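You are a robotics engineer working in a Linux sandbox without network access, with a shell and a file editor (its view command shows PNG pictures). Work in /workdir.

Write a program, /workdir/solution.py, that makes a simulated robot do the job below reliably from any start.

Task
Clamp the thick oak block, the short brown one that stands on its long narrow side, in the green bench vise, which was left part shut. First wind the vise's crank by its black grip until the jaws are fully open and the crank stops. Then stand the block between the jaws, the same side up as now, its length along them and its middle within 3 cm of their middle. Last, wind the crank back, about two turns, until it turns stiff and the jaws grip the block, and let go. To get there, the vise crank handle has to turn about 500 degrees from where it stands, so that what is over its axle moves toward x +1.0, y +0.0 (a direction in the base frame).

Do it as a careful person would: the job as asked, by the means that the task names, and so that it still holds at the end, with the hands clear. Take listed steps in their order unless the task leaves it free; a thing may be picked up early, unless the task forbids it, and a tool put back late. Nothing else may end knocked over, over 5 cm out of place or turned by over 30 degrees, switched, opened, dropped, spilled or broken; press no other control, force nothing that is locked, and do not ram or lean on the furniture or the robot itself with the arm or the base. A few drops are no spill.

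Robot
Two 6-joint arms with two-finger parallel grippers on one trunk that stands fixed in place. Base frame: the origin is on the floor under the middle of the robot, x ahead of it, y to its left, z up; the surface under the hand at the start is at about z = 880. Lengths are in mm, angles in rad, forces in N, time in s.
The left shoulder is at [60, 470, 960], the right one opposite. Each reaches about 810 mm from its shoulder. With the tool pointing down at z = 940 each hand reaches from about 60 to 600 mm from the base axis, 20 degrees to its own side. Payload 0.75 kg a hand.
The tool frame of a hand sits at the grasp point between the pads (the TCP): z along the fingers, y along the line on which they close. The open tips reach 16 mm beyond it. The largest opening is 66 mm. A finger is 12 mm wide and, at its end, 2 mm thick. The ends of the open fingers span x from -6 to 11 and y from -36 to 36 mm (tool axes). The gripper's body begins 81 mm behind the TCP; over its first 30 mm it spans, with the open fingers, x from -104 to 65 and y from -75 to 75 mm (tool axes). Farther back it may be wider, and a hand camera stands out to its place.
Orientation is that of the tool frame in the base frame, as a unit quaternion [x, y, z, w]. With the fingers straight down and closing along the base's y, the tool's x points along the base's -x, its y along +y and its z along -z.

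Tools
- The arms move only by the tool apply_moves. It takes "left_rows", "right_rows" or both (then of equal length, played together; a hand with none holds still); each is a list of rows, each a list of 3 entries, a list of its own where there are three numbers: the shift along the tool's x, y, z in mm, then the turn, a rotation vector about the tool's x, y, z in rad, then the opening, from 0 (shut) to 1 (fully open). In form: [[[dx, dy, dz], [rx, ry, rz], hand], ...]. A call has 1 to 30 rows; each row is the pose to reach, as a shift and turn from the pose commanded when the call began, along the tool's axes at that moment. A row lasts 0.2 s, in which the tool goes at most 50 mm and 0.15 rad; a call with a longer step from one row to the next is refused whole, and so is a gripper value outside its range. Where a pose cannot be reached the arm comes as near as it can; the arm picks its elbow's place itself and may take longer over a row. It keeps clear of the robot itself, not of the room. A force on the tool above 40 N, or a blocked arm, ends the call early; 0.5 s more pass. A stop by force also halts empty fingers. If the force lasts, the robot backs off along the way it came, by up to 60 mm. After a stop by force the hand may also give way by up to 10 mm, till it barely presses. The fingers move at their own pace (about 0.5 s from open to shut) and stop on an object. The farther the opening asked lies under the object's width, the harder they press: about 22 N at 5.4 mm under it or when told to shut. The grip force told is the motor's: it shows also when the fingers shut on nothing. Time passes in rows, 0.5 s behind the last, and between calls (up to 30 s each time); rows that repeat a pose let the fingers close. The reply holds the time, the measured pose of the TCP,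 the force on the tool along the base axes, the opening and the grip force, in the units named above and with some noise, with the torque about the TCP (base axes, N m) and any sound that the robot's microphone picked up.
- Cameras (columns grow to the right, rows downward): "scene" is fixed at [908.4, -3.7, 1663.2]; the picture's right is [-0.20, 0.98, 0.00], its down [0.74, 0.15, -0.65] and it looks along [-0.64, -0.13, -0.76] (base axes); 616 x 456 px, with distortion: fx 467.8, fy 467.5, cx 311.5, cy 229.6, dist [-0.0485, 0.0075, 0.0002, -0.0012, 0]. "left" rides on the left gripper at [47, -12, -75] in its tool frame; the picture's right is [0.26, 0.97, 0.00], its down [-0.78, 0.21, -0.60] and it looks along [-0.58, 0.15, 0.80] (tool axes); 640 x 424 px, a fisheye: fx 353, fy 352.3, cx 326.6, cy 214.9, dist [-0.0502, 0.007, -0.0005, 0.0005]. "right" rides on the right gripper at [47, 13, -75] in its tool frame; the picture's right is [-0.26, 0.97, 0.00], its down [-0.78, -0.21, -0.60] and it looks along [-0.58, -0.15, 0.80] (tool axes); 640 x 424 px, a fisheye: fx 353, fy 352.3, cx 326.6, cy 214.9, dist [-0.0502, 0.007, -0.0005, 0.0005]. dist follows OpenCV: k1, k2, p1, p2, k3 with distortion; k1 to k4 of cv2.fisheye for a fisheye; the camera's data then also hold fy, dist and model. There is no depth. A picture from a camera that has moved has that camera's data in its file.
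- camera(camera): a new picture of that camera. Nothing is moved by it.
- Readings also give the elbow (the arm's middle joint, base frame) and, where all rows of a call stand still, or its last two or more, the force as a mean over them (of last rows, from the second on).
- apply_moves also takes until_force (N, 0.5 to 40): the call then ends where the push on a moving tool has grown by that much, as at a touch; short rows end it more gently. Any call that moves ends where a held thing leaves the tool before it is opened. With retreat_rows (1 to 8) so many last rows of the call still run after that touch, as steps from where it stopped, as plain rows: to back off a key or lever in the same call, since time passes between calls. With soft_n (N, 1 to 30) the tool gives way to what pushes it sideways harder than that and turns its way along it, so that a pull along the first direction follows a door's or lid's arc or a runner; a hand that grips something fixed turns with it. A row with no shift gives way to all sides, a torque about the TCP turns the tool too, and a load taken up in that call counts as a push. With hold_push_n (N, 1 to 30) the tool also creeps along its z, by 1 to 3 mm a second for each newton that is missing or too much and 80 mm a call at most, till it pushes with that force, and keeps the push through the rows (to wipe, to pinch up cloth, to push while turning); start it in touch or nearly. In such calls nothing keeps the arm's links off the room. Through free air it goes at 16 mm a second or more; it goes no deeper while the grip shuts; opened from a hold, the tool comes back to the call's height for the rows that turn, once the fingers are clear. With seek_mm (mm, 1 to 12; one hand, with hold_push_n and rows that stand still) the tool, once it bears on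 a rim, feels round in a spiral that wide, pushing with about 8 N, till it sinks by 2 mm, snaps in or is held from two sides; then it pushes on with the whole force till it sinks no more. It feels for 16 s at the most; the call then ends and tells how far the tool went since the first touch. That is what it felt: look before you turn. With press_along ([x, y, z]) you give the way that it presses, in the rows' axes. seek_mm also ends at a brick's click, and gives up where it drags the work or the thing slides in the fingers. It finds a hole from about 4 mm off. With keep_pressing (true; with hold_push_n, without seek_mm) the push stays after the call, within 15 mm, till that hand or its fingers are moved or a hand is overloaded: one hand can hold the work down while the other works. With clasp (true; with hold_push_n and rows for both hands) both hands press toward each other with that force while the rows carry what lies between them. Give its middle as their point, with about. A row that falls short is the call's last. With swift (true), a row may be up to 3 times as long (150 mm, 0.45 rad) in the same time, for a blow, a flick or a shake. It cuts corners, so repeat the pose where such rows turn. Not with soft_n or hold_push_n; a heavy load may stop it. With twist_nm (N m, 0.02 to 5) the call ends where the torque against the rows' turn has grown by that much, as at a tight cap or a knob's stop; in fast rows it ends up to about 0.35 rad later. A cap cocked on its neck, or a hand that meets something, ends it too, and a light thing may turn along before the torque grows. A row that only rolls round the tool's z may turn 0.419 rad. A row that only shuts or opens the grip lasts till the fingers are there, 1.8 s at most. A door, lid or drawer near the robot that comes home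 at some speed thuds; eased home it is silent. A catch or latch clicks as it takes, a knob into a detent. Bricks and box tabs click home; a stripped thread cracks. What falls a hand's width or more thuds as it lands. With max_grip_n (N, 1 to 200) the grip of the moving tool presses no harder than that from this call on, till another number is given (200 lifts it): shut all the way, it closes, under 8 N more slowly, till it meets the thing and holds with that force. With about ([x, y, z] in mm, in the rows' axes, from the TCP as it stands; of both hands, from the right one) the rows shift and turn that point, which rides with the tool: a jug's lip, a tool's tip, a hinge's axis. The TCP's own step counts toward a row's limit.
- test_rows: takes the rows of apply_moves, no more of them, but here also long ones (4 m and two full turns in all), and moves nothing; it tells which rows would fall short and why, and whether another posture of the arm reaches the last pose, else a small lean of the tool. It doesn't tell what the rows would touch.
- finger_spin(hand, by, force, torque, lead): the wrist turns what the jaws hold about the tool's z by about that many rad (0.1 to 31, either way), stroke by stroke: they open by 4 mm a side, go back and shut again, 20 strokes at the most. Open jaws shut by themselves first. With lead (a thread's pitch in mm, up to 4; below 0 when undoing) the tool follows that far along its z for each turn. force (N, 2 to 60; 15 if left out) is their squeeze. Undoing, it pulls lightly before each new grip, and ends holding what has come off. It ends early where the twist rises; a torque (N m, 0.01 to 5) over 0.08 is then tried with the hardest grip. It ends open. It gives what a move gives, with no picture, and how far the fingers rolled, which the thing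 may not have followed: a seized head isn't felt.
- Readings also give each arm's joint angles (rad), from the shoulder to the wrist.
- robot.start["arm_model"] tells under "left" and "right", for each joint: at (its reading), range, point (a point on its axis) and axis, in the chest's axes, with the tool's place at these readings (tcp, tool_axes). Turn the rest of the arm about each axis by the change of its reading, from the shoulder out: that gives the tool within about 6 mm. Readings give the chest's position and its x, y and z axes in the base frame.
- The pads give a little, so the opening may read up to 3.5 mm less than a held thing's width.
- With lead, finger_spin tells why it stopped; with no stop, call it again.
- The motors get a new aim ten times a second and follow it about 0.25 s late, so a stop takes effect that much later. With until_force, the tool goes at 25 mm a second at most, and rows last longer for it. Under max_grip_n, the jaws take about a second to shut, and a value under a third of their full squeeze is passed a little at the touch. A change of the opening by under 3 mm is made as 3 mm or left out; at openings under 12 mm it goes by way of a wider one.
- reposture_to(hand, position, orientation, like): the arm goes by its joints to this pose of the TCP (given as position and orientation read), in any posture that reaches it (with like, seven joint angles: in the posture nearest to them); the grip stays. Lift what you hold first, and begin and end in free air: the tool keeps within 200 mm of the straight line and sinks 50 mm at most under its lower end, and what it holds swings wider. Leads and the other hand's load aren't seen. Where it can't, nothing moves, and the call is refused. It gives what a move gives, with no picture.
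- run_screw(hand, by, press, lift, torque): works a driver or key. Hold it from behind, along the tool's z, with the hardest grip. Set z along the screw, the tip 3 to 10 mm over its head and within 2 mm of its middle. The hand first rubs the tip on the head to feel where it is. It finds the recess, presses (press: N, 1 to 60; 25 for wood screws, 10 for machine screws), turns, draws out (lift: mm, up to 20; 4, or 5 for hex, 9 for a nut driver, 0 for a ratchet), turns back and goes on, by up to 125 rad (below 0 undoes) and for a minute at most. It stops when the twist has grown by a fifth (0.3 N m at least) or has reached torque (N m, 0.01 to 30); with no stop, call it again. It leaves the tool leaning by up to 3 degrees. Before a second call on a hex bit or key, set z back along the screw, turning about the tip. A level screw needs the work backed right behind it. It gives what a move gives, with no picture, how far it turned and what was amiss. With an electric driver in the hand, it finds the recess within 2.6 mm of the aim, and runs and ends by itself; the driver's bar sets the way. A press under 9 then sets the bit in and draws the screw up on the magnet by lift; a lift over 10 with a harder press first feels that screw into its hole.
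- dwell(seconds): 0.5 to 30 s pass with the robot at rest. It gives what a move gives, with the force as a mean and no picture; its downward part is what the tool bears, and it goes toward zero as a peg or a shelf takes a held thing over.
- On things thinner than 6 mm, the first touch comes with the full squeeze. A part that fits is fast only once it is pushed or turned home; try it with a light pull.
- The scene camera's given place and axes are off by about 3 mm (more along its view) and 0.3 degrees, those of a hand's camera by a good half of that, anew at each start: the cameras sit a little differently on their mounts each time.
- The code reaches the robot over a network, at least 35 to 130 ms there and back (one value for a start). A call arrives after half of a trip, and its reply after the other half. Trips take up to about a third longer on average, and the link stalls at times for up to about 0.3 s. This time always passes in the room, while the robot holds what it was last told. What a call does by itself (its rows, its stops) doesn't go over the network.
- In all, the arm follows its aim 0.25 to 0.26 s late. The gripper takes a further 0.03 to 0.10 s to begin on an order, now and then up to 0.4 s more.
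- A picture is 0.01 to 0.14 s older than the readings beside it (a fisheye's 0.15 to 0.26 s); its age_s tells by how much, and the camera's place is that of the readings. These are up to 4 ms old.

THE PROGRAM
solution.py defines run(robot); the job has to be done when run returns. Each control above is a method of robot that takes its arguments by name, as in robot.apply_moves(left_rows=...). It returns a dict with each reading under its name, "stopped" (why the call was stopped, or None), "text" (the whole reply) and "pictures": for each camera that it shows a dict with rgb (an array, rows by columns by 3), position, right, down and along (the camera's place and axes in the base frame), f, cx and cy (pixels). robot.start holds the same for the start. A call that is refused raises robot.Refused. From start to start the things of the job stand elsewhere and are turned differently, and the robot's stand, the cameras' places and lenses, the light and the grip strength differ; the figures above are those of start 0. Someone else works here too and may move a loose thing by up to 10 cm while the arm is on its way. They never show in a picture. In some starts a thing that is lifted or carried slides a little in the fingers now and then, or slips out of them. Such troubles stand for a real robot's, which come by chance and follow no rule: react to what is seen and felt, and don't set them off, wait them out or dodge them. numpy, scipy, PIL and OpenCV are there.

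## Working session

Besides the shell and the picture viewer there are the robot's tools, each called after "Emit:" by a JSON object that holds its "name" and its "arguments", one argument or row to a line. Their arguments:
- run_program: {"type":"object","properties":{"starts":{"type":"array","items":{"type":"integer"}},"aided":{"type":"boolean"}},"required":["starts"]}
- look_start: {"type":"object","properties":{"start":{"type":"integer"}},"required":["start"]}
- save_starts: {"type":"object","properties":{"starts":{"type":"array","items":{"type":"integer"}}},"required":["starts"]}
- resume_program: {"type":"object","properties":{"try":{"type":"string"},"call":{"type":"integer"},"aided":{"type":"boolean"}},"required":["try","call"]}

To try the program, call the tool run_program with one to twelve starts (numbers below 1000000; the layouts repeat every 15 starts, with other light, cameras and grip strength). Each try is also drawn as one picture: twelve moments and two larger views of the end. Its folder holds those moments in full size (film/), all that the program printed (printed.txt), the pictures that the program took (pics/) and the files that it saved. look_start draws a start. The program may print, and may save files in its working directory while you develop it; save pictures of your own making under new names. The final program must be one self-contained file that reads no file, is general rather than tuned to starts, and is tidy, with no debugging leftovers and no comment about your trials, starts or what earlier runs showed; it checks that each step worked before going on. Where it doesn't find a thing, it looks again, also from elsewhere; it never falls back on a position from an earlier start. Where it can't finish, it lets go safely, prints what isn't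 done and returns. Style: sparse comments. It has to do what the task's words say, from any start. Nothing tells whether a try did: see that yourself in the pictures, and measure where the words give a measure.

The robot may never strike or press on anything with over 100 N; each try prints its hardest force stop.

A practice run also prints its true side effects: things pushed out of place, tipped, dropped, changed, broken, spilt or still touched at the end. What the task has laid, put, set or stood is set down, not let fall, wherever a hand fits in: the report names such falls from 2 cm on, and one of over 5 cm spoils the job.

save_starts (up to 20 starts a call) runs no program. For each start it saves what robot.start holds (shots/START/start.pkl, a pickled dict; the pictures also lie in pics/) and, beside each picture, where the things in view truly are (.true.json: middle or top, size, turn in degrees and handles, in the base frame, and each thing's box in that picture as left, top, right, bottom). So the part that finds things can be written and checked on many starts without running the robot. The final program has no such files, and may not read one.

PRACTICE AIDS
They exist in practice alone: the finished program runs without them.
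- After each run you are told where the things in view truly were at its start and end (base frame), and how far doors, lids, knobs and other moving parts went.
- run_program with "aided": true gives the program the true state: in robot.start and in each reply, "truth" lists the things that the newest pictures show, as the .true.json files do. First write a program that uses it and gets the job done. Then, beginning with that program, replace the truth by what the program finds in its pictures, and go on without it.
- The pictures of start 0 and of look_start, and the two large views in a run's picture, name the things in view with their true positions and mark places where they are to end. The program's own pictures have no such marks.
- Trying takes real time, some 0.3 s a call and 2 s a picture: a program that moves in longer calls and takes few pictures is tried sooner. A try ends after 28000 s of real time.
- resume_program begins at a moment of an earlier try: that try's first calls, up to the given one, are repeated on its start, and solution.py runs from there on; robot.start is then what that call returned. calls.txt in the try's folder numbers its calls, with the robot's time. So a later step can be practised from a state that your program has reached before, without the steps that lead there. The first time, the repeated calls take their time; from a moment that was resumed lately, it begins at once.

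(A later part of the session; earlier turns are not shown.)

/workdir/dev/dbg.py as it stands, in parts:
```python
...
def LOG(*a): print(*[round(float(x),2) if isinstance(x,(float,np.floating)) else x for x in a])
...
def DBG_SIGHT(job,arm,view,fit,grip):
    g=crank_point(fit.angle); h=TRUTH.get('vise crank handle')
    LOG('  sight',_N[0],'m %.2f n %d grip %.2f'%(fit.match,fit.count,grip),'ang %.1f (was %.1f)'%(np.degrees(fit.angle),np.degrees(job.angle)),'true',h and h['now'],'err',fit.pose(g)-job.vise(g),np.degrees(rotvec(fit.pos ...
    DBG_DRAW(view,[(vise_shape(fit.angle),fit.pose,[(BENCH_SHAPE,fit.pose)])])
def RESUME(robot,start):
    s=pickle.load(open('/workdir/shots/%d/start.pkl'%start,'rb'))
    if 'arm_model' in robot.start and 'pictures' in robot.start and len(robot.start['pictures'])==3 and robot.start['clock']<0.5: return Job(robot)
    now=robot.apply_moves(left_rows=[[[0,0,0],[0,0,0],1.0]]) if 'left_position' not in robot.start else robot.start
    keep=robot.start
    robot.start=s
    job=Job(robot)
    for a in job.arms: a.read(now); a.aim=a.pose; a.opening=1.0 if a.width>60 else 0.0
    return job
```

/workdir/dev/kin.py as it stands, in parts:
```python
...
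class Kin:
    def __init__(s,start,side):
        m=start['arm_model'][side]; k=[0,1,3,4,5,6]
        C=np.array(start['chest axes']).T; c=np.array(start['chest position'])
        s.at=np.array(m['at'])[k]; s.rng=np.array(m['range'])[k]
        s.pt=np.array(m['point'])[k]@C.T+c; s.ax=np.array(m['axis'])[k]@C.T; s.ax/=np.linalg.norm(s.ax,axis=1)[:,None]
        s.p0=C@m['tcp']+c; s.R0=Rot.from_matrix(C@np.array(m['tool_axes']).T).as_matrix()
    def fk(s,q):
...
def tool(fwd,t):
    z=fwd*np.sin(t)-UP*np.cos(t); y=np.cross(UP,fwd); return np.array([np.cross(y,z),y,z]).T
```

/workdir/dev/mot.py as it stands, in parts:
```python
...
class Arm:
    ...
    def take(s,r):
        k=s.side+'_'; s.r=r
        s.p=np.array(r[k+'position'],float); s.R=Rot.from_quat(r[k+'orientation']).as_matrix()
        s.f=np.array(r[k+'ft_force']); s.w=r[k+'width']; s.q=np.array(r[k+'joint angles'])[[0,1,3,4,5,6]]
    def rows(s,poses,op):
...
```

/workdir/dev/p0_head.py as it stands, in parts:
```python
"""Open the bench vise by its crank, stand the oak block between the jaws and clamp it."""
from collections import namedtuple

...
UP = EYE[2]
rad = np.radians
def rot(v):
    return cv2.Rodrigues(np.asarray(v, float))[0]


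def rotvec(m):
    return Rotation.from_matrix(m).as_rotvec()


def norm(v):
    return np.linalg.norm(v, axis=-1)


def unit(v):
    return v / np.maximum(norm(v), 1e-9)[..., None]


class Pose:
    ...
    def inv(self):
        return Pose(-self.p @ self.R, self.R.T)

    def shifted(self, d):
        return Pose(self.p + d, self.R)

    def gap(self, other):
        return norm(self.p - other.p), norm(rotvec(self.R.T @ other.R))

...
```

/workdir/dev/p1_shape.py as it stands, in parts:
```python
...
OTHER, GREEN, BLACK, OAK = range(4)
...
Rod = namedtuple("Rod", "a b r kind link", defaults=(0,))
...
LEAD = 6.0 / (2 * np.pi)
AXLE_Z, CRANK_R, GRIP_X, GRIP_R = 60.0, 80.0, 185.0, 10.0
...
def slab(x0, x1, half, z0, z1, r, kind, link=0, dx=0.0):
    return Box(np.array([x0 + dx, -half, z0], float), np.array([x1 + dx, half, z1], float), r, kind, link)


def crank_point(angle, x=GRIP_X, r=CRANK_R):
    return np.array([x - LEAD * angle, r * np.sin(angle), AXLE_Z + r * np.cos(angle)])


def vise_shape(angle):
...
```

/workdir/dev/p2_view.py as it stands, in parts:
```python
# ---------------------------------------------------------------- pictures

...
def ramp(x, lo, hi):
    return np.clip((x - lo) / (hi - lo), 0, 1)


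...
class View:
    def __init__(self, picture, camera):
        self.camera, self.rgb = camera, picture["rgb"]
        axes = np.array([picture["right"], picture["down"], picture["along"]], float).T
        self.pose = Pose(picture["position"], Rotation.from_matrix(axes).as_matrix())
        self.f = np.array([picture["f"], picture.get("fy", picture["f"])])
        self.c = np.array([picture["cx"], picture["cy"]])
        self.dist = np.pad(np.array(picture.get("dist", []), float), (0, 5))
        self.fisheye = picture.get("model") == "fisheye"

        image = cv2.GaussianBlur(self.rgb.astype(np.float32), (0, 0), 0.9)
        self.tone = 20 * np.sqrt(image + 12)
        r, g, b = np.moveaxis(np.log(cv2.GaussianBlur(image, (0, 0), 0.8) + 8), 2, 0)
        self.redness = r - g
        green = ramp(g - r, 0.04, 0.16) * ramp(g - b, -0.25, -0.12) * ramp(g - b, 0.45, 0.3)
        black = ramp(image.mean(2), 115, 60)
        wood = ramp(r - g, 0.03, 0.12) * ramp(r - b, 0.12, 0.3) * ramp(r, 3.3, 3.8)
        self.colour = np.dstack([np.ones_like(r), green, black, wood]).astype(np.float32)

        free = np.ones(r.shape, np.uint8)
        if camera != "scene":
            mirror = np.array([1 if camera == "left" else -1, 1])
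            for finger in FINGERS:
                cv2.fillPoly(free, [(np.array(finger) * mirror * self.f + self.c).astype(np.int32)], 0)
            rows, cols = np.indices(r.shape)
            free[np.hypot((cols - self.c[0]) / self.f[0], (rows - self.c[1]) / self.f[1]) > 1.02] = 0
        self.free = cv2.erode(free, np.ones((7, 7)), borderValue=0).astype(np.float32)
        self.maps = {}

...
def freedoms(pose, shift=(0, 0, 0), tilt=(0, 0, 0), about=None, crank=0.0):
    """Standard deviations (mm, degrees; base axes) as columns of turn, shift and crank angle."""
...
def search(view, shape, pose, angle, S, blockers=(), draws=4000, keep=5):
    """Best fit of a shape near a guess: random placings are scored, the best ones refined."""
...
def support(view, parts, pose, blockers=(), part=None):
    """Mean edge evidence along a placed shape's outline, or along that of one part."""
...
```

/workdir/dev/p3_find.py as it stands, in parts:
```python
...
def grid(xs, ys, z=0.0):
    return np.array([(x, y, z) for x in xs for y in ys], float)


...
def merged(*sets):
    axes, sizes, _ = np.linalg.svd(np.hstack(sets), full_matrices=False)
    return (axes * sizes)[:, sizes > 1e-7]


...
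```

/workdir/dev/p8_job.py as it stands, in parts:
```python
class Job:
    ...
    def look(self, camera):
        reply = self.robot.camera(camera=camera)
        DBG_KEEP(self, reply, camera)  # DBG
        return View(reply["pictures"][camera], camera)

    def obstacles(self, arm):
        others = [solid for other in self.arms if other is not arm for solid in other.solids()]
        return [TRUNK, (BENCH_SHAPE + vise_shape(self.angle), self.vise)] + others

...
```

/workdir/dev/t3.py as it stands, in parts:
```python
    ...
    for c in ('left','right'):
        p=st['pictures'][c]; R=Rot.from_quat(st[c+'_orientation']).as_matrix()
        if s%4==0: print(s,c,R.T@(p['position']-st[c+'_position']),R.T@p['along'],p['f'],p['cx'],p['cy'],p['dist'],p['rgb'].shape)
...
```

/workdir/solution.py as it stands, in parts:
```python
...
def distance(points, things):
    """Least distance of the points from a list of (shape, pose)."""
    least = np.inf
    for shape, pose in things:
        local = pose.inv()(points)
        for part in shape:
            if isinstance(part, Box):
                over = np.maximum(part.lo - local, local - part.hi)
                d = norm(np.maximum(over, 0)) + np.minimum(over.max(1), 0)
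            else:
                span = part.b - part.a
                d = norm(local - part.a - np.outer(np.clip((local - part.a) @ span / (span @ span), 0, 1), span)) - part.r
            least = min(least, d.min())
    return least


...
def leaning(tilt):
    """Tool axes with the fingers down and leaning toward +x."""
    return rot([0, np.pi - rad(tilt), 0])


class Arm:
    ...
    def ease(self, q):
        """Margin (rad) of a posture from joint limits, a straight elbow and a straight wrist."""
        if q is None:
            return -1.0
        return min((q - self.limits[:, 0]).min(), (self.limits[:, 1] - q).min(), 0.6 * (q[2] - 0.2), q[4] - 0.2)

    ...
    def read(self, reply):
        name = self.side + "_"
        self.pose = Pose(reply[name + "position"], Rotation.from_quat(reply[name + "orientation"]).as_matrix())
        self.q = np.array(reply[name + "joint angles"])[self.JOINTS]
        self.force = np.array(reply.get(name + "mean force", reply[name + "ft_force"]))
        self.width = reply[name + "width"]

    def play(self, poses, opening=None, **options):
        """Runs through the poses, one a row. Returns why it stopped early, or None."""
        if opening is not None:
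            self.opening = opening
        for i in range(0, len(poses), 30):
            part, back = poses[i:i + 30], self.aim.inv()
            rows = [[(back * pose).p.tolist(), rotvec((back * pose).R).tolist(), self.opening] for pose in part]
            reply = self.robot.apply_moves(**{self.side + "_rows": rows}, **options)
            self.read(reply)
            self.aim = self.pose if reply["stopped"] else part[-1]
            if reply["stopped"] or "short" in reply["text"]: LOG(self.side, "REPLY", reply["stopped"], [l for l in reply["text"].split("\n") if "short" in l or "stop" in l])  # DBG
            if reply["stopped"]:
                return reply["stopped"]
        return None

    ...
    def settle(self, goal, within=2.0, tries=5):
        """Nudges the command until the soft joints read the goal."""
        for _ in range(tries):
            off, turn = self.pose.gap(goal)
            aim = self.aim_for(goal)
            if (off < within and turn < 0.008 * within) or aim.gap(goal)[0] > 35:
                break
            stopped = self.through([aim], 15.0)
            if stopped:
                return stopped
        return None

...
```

View /workdir/pics/m.png

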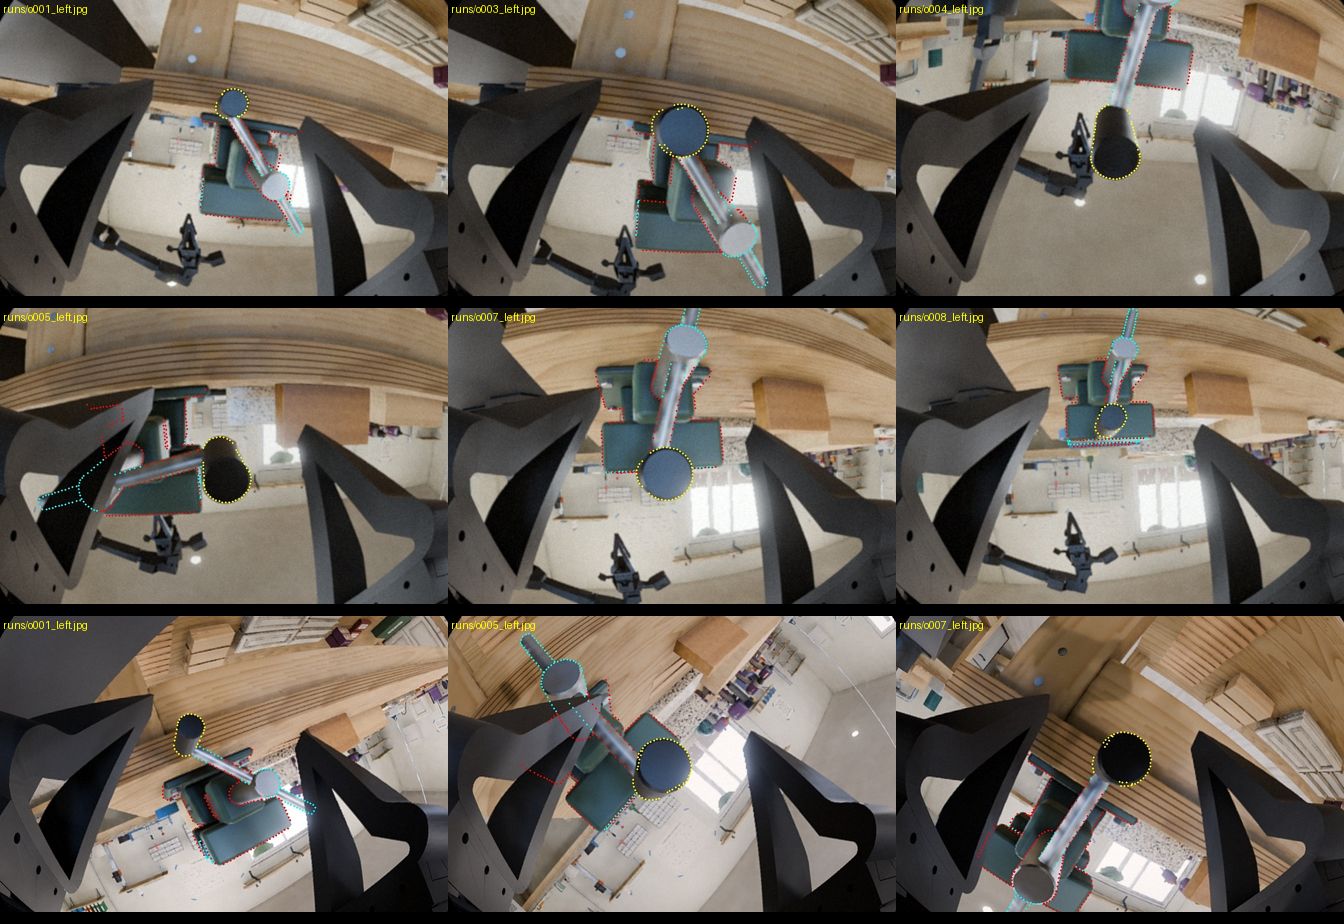

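```bash
cd /workdir/dev; cp -r /workdir/dev /workdir/dev_bak1; cat > p4_arm.py <<'EOF'
# ---------------------------------------------------------------- arms

class Unfinished(Exception):
    pass


ORIGIN = Pose([0, 0, 0])
TRUNK = [slab(-245, 180, 605, 700, 835, 0, OTHER),
         Rod(np.array([-205.0, 0, 835]), np.array([-205.0, 0, 1600]), 40, OTHER)], ORIGIN
HAND_BODY = [slab(-104, -25, 30, -135, -81, 0, OTHER), slab(-30, 30, 75, -135, -65, 0, OTHER),
             slab(25, 68, 35, -95, -62, 0, OTHER), slab(-24, 24, 50, -65, -25, 0, OTHER),
             slab(-12, 14, 34, -25, 16, 0, OTHER)]
HAND_POINTS = np.vstack([grid((-6, 11), (-36, 36), 16), grid((-25, 22), (-55, 55), -40), grid((-60,), (-30, 30), -135)]
                        + [grid((-28, 28), (-75, 0, 75), z) for z in (-65, -100)]
                        + [grid((65,), (-35, 0, 35), z) for z in (-62, -95)]
                        + [grid((-104,), (-30, 0, 30), z) for z in (-85, -120)]
                        + [grid((-35, 35), (-35, 35), z) for z in (-160, -215)])


def distance(points, things):
    """Least distance of the points from a list of (shape, pose)."""
    least = np.inf
    for shape, pose in things:
        local = pose.inv()(points)
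        for part in shape:
            if isinstance(part, Box):
                over = np.maximum(part.lo - local, local - part.hi)
                d = norm(np.maximum(over, 0)) + np.minimum(over.max(1), 0)
            else:
                span = part.b - part.a
                share = np.clip((local - part.a) @ span / (span @ span), 0, 1)
                d = norm(local - part.a - np.outer(share, span)) - part.r
            least = min(least, d.min())
    return least


def swing(a, b, axis):
    return np.arctan2(np.cross(a, b) @ axis, a @ b - (a @ axis) * (b @ axis))


def wrap(angle):
    return (angle + np.pi) % (2 * np.pi) - np.pi


def leaning(tilt):
    """Tool axes with the fingers down and leaning toward +x."""
    return rot([0, np.pi - rad(tilt), 0])


def line(start, goal, step):
    turn = rotvec(start.R.T @ goal.R)
    n = max(1, int(np.ceil(max(norm(goal.p - start.p) / step, norm(turn) / 0.13))))
    return [Pose(start.p + (goal.p - start.p) * i / n, start.R @ rot(turn * i / n)) for i in range(1, n + 1)]


def joined(stops, step):
    return [pose for a, b in zip(stops, stops[1:]) for pose in line(a, b, step)]


class Arm:
    JOINTS = [0, 1, 3, 4, 5, 6]

    def __init__(self, robot, side):
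        self.robot, self.side = robot, side
        model = robot.start["arm_model"][side]
        chest = Pose(robot.start["chest position"], np.array(robot.start["chest axes"]).T)
        self.limits = np.array(model["range"])[self.JOINTS]
        self.points = chest(np.array(model["point"])[self.JOINTS])
        self.axes = unit(np.array(model["axis"])[self.JOINTS] @ chest.R.T)
        self.tool = chest * Pose(model["tcp"], Rotation.from_matrix(np.array(model["tool_axes"]).T).as_matrix())
        self.tool, self.points, self.axes = self.chain(-np.array(model["at"])[self.JOINTS])
        self.shoulder = self.points[1]
        self.read(robot.start)
        self.aim, self.opening = self.pose, 1.0
        self.mount = self.pose.inv() * View(robot.start["pictures"][side], side).pose

    def chain(self, q):
        frame, points, axes = ORIGIN, [], []
        for point, axis, angle in zip(self.points, self.axes, q):
            points.append(frame(point))
            axes.append(frame.R @ axis)
            turn = rot(axis * angle)
            frame = frame * Pose(point - turn @ point, turn)
        return frame * self.tool, np.array(points), np.array(axes)

    def solve(self, pose, bend=1):
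        """Joint angles for a pose, elbow up and the wrist bent to the given side; None out of reach."""
        a, (_, shoulder, elbow, _, wrist, _) = self.axes, self.points
        turn = pose.R @ self.tool.R.T
        target = pose.p + turn @ (wrist - self.tool.p) - shoulder
        upper, lower = elbow - shoulder, wrist - elbow
        cosine = (target @ target - upper @ upper - lower @ lower) / (2 * norm(upper) * norm(lower))
        if abs(cosine) >= 1:
            return None
        q0 = swing(np.cross(a[1], UP), target, a[0])
        q2 = np.arccos(cosine) - swing(upper, lower, a[2])
        q1 = swing(upper + rot(a[2] * q2) @ lower, rot(-a[0] * q0) @ target, a[1])
        rest = (rot(a[0] * q0) @ rot(a[1] * q1) @ rot(a[2] * q2)).T @ turn
        q4 = bend * np.arccos(np.clip(a[3] @ rest @ a[5] * np.sign(a[3] @ a[5]), -1, 1))
        q3 = swing(rot(a[4] * q4) @ a[5], rest @ a[5], a[3])
        q5 = swing(a[4], (rot(a[3] * q3) @ rot(a[4] * q4)).T @ rest @ a[4], a[5])
        return np.array([q0, q1, q2, q3, q4, q5])

    def ease(self, q):
        """Margin (rad) of a posture from joint limits, a straight elbow and a straight wrist."""
        if q is None:
            return -1.0
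        return min((q - self.limits[:, 0]).min(), (self.limits[:, 1] - q).min(), 0.6 * (q[2] - 0.2), abs(q[4]) - 0.2)

    def ease_along(self, poses, bend=1):
        postures = [self.solve(pose, bend) for pose in poses]
        least = min(map(self.ease, postures))
        return least if least < 0 or np.abs(np.diff(postures, axis=0)).max(initial=0) < 0.7 else -1.0

    def room(self, q, things):
        """Distance of the hand and forearm from the things and from the robot itself."""
        pose, points, _ = self.chain(q)
        forearm = points[2] + np.outer([0, 0.25, 0.5, 0.75], points[4] - points[2])
        hand = pose(HAND_POINTS)
        return min(distance(np.vstack([hand, forearm - 35 * UP, forearm + 35 * UP]), [TRUNK, *things]),
                   distance(hand, [(self.links(q)[:2], ORIGIN)]))

    def links(self, q):
        pose, points, _ = self.chain(q)
        ends = [self.shoulder - 130 * UP, self.shoulder, points[2], points[4], pose([0, 0, -120])]
        return [Rod(a, b, r, OTHER) for a, b, r in zip(ends, ends[1:], (55, 45, 40, 40))]

    def solids(self, q=None):
        q = self.q if q is None else q
        return [(self.links(q), ORIGIN), (HAND_BODY, self.chain(q)[0])]

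    def read(self, reply):
        name = self.side + "_"
        self.pose = Pose(reply[name + "position"], Rotation.from_quat(reply[name + "orientation"]).as_matrix())
        self.q = np.array(reply[name + "joint angles"])[self.JOINTS]
        self.force = np.array(reply.get(name + "mean force", reply[name + "ft_force"]))
        self.width = reply[name + "width"]

    def play(self, poses, opening=None):
        """Runs through the poses, one a row. Returns why it stopped early, or None."""
        if opening is not None:
            self.opening = opening
        for i in range(0, len(poses), 30):
            part, back = poses[i:i + 30], self.aim.inv()
            rows = [[(back * pose).p.tolist(), rotvec((back * pose).R).tolist(), self.opening] for pose in part]
            reply = self.robot.apply_moves(**{self.side + "_rows": rows})
            self.read(reply)
            self.aim = self.pose if reply["stopped"] else part[-1]
            DBG_REPLY(self, reply)  # DBG
            if reply["stopped"]:
                return reply["stopped"]
        return None

    def through(self, goals, step=30.0, opening=None, hold=1):
        return self.play(joined([self.aim, *goals], step) + [goals[-1]] * hold, opening)

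    def aim_for(self, goal):
        """The command that makes up for the present difference between command and reading."""
        return Pose(self.aim.p + goal.p - self.pose.p, goal.R @ self.pose.R.T @ self.aim.R)

    def settle(self, goal, within=2.0, tries=5):
        """Nudges the command until the soft joints read the goal."""
        for _ in range(tries):
            off, turn = self.pose.gap(goal)
            aim = self.aim_for(goal)
            if (off < within and turn < 0.008 * within) or aim.gap(goal)[0] > 35:
                break
            stopped = self.through([aim], 15.0)
            if stopped:
                return stopped
        return None

    def reach(self, goal, step=25.0, within=2.0):
        return self.through([goal], step) or self.settle(goal, within)

    def fingers(self, opening):
        return self.play([self.aim] * 4, opening)

    def route(self, end, things):
        """Postures from here to the given one that keep clear of the things; None if none are found."""
        def legs(stops):
            path = []
            for a, b in zip(stops, stops[1:]):
                n = int(np.ceil(np.abs(b - a).max() / 0.025)) + 1
                path += [a + (b - a) * i / n for i in range(1, n + 1)]
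            return path

        def clear(path):
            return all(self.room(q, things) > min(35.0, ends[0] + 60 * norm(q - start), ends[1] + 60 * norm(q - end))
                       for q in path[::3])

        def lifted(q, height):
            q = self.solve(self.chain(q)[0].shifted(height * UP), np.sign(q[4]))
            return [q] if height and self.ease(q) > 0 else []

        start, rng = self.q, np.random.default_rng(0)
        ends = self.room(start, things) - 8, self.room(end, things) - 8
        options = [[]] + [lifted(start, a) + lifted(end, b)
                          for h in (60, 120, 200) for a, b in ((h, 0), (0, h), (h, h))]
        middle = (start + end) / 2 + [0, -0.3, -0.2, 0, 0, 0]
        options += [[middle + rng.normal(size=6) * (0.1 + i / 250)] for i in range(150)]
        for stops in options:
            if all(self.ease(q) > 0 for q in stops) and clear(legs([start, *stops, end])):
                return legs([start, *stops, end])
        return None

    def follow(self, postures):
        poses, marks = [self.chain(q)[0] for q in postures], [self.aim]
        for pose, after in zip(poses, poses[1:]):
            if marks[-1].gap(after)[0] > 40 or marks[-1].gap(after)[1] > 0.125:
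                marks.append(pose)
        return self.through(marks[1:] + poses[-1:], 45.0)

    def reposture(self, q):
        pose = self.chain(q)[0]
        try:
            reply = self.robot.reposture_to(hand=self.side, position=pose.p.tolist(), like=np.insert(q, 2, 0).tolist(),
                                            orientation=Rotation.from_matrix(pose.R).as_quat().tolist())
        except self.robot.Refused as refusal:
            return str(refusal)
        self.read(reply)
        self.aim = self.pose if reply["stopped"] else pose
        LOG("reposture", q, self.q, reply["stopped"], reply["text"][-200:])  # DBG
        return reply["stopped"]

    def travel(self, end, things):
        """Goes to a posture through free air, by the joints where the wrist is straight. True on arrival."""
        path = None if end is None else self.route(end, things)
        if path is None:
            LOG(self.side, "NO ROUTE")  # DBG
            return False
        for straight, part in groupby(path, key=lambda q: abs(q[4]) < 0.2):
            part = list(part)
            if self.reposture(part[-1]) if straight else self.follow(part):
                return False
        if np.abs(self.q - end).max() > 0.3: LOG(self.side, "NOT THERE", self.q, end)  # DBG
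        return np.abs(self.q - end).max() < 0.3


EOF
sed -i 's/^from collections import namedtuple/from collections import namedtuple\nfrom itertools import groupby, product/' p0_head.py
cat > p5_crank.py <<'EOF'
# ---------------------------------------------------------------- the crank

STEP = rad(15)
TILTS = (40, 50, 60, 70, 80)
ROLLS = np.arange(-8, 9) * STEP
BENCH_SHAPE = [slab(-1500, 95, 1500, -45, 0, 0, OTHER)]


def on_grip(angle, tilt, roll, back=0.0):
    """The tool on the crank's grip, in the vise's frame; the pads lie along the grip."""
    axes = rot([roll, 0, 0]) @ rot(UP * np.pi) @ leaning(tilt)
    return Pose(crank_point(angle, GRIP_X + back) + 3 * axes[:, 2] * [0, 1, 1], axes)


class Crank:
    """Winds in strokes: the grip is fixed to its bar, so the hand rolls with it and then takes hold anew."""

    def __init__(self, job):
        self.job, self.seen, self.stance = job, job.vise, None
        self.arm = min(job.arms, key=lambda arm: norm(arm.shoulder - job.vise([400, 0, 0])))
        surveys = {bend: self.survey(bend) for bend in (1, -1)}
        worst = {bend: ease.max((0, 2)).min() + np.clip(ease, 0, 0.3).mean() for bend, (ease, _) in surveys.items()}
        self.bend = max(worst, key=worst.get)
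        self.ease, self.postures = surveys[self.bend]
        LOG("crank arm", self.arm.side, worst)  # DBG

    def survey(self, bend):
        """Ease and posture of holding the grip, by tilt, crank angle and roll."""
        arm, vise = self.arm, self.job.vise
        ease = np.full((len(TILTS), 24, len(ROLLS)), -1.0)
        postures = np.zeros(ease.shape + (6,))
        for t, a, r in np.ndindex(ease.shape):
            pose = on_grip(a * STEP, TILTS[t], ROLLS[r])
            q = arm.solve(vise * pose, bend)
            if arm.ease(q) > 0:
                room = min(arm.room(q, [(BENCH_SHAPE, vise)]) - 10,
                           distance(pose(HAND_POINTS[4:]), [(vise_shape(a * STEP)[-4:-1], ORIGIN)]) - 8)
                ease[t, a, r], postures[t, a, r] = min(arm.ease(q), room / 50), q
        return ease, postures

    def plan(self, way, wanted, avoid):
        """Tilt and first roll of the hand for the next stroke, and the stroke's length."""
        angle = self.job.angle
        first = int(np.round(angle / STEP))
        options = []
        for t, r in np.ndindex(len(TILTS), len(ROLLS)):
            stance = TILTS[t], ROLLS[r] + first * STEP - angle
            failed = sum(abs(stance[0] - tilt) < 15 and abs(stance[1] - roll) < 1.5 * STEP for tilt, roll in avoid)
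            last = t, first % 24, r
            least = self.ease[last]
            for n in range(1, min(8, r if way > 0 else len(ROLLS) - 1 - r) + 1):
                here = t, (first + way * n) % 24, r - way * n
                least = min(least, self.ease[here])
                if least < 0.06 or np.abs(self.postures[here] - self.postures[last]).max() > 0.7:
                    break
                last, length = here, n * STEP + way * (first * STEP - angle)
                merit = min(length, wanted) + 4 * min(least, 0.3) - abs(TILTS[t] - 55) / 150 - failed
                options.append((merit, stance, length))
        if not options:
            raise Unfinished("the hand cannot follow the crank further")
        return max(options)[1:]

    def sight(self, anywhere=False):
        """Finds the crank in the hand's own picture, which also takes up the arm's error."""
        job, view = self.job, self.job.look(self.arm.side)
        guesses = [[(self.seen, 0.0)], [(job.vise, 0.0)]]
        guesses += [[(job.vise, wrap(k * np.pi / 6)) for k in range(1, 12)]] if anywhere else []
        fits = []
        for group in guesses:
            for pose, turn in group:
                S = merged(freedoms(pose, [7] * 3, [3] * 3, self.arm.pose.p), freedoms(pose, crank=8))
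                fits.append(search(view, vise_shape, pose, job.angle + turn, S, [(BENCH_SHAPE, pose)]))
            fit = max(fits, key=lambda fit: fit.score)
            grip = support(view, vise_shape(fit.angle), fit.pose, part=-1)
            DBG_SIGHT(job, self.arm, view, fit, grip)  # DBG
            if fit.match > 0.26 and fit.count > 60 and grip > 0.26:
                self.seen, job.angle = fit.pose, fit.angle
                return True
        return False

    def place(self, back, stance=None):
        return self.seen * on_grip(self.job.angle, *(stance or self.stance), back)

    def passable(self, *stops):
        path = [stops[0], *joined(stops, 15.0)]
        return (self.arm.ease_along(path, self.bend) > 0.02
                and min(self.arm.room(self.arm.solve(pose, self.bend), []) for pose in path) > 7)

    def standoff(self, stance, most):
        """The farthest easy pose, up to a distance, from which the hand can go straight to the grip."""
        near = self.place(22, stance)
        axis, finger = self.seen.R[:, 0], -near.R[:, 2]
        options = [near.shifted(share * most * unit(way)) for share in (1, 0.75, 0.5, 0.3)
                   for way in (axis + finger, finger, finger + UP, UP + axis / 2)]
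        return next((pose for pose in options if self.passable(near, pose)
                     and self.arm.room(self.arm.solve(pose, self.bend), []) > 18), options[-1])

    def leave(self):
        if self.stance is not None:
            self.arm.through([self.place(22), self.standoff(self.stance, 90)], opening=1.0)
            self.stance = None

    def approach(self, stance):
        """Brings the open hand round the grip's free end and makes sure of where the grip is."""
        job, arm, before = self.job, self.arm, self.job.angle
        if self.stance is not None and self.passable(self.place(22), self.place(22, stance)):
            stopped = arm.through([self.place(22), self.place(22, stance)], 20.0)
        else:
            self.leave()
            there = arm.travel(arm.solve(self.standoff(stance, 90), self.bend), job.obstacles(arm))
            if not there or not self.sight(anywhere=True) or abs(job.angle - before) > STEP:
                return False
            stopped = arm.reach(self.place(22, stance), within=6)
        self.stance = stance
        return not stopped and self.sight()

    def take(self, stance):
        if self.approach(stance) and not self.arm.reach(self.place(0), 12.0, 2.5):
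            LOG("  take", np.degrees(self.job.angle), stance[0], np.degrees(stance[1]), "off", self.arm.pose.p - self.place(0).p, self.arm.q)  # DBG
            self.arm.fingers(0.0)
            if 13 < self.arm.width < 25:
                return True
            self.arm.fingers(1.0)
        self.leave()
        return False

    def bearing(self):
        _, y, z = self.seen.inv()(self.arm.pose.p)
        return np.arctan2(y, z - AXLE_Z)

    def stroke(self, way, length, due):
        """Turns the held crank, in small steps near the angle due. True if it stands against the push."""
        job, arm = self.job, self.arm
        first, held, zero = job.angle, self.seen.inv() * arm.pose, self.bearing()

        def turned(by):
            turn = rot([-way * by, 0, 0])
            return self.seen * Pose(UP * AXLE_Z - turn @ UP * AXLE_Z - [way * by * LEAD, 0, 0], turn) * held

        sent, done, stands = [0.0], [0.0], False
        while sent[-1] < length + rad(5) and not stands:
            free = way * (due - first) - rad(8) - sent[-1]
            goal = min(sent[-1] + np.clip(free, rad(3), rad(30)), length + rad(5))
            steps = np.linspace(sent[-1], goal, int((goal - sent[-1]) / 0.08) + 2)
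            stopped = arm.play([turned(by) for by in [*steps[1:], goal]])
            sent.append(goal)
            done.append(done[-1] + wrap(way * (self.bearing() - zero) - done[-1]))
            lag, gain = goal - done[-1], done[-1] - np.interp(goal - rad(6), sent, done)
            push = -arm.force @ unit(turned(done[-1] + 0.01).p - turned(done[-1]).p)
            LOG("    sent %.0f done %.1f lead %.1f" % tuple(np.degrees([first + way * goal, first + way * done[-1], lag])), "push %.0f" % push, arm.force, arm.width, arm.pose.p - arm.aim.p, DBG_TRUE("vise crank handle", "now"))  # DBG
            if arm.width < 12:
                break
            stands = bool(stopped) or lag > rad(25) or push > 29 or (lag > rad(12) and gain < rad(1.5) and push > 18)
        job.angle = first + way * done[-1]
        self.stance = self.stance[0], self.stance[1] - way * done[-1]
        arm.through([turned(done[-1])], 10.0, hold=0)
        arm.fingers(1.0)
        return stands

    def wind(self, way, due, beyond):
        """Winds until the crank stands against the hand, as it should near the angle due."""
        job, avoid = self.job, []
        for _ in range(40):
            if way * (job.angle - due) > beyond or len(avoid) > 5:
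                break
            stance, length = self.plan(way, max(way * (due - job.angle) + rad(45), rad(60)), avoid)
            if not self.take(stance):
                avoid.append(stance)
            elif not self.stroke(way, length, due):
                avoid = []
            elif way * (due - job.angle) < rad(15):
                return True
            else:
                avoid.append(self.stance)
        return False


EOF
cat t8.py; python3 - <<'EOF'
import re
s=open('/workdir/dev/p2_view.py').read()
s=s.replace("black = ramp(image.mean(2), 115, 60)","black = ramp(image.mean(2), 160, 70)")
open('/workdir/dev/p2_view.py','w').write(s)
EOF
```

```text
from dv import *
exec(open('dbg.py').read())
class Rb: pass
for s in (0,3,10,1,14):
    st,T=load(s); V,a=tv(T); rb=Rb(); rb.start=st; j=Job(rb); j.vise=V; t=time.time(); c=Crank(j); print(s,c.arm.side,'%.1fs'%(time.time()-t))
    for way,due in((-1,0),(1,rad(720))):
        out=[]
        while way*(due-j.angle)>0:
            t,r,l=c.plan(way,max(way*(due-j.angle)+rad(35),rad(45))); out.append('%.0f:t%d r%.0f l%.0f'%(np.degrees(j.angle),t,np.degrees(r),np.degrees(l))); j.angle+=way*l
        j.angle=0; print('  ',' | '.join(out))
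```

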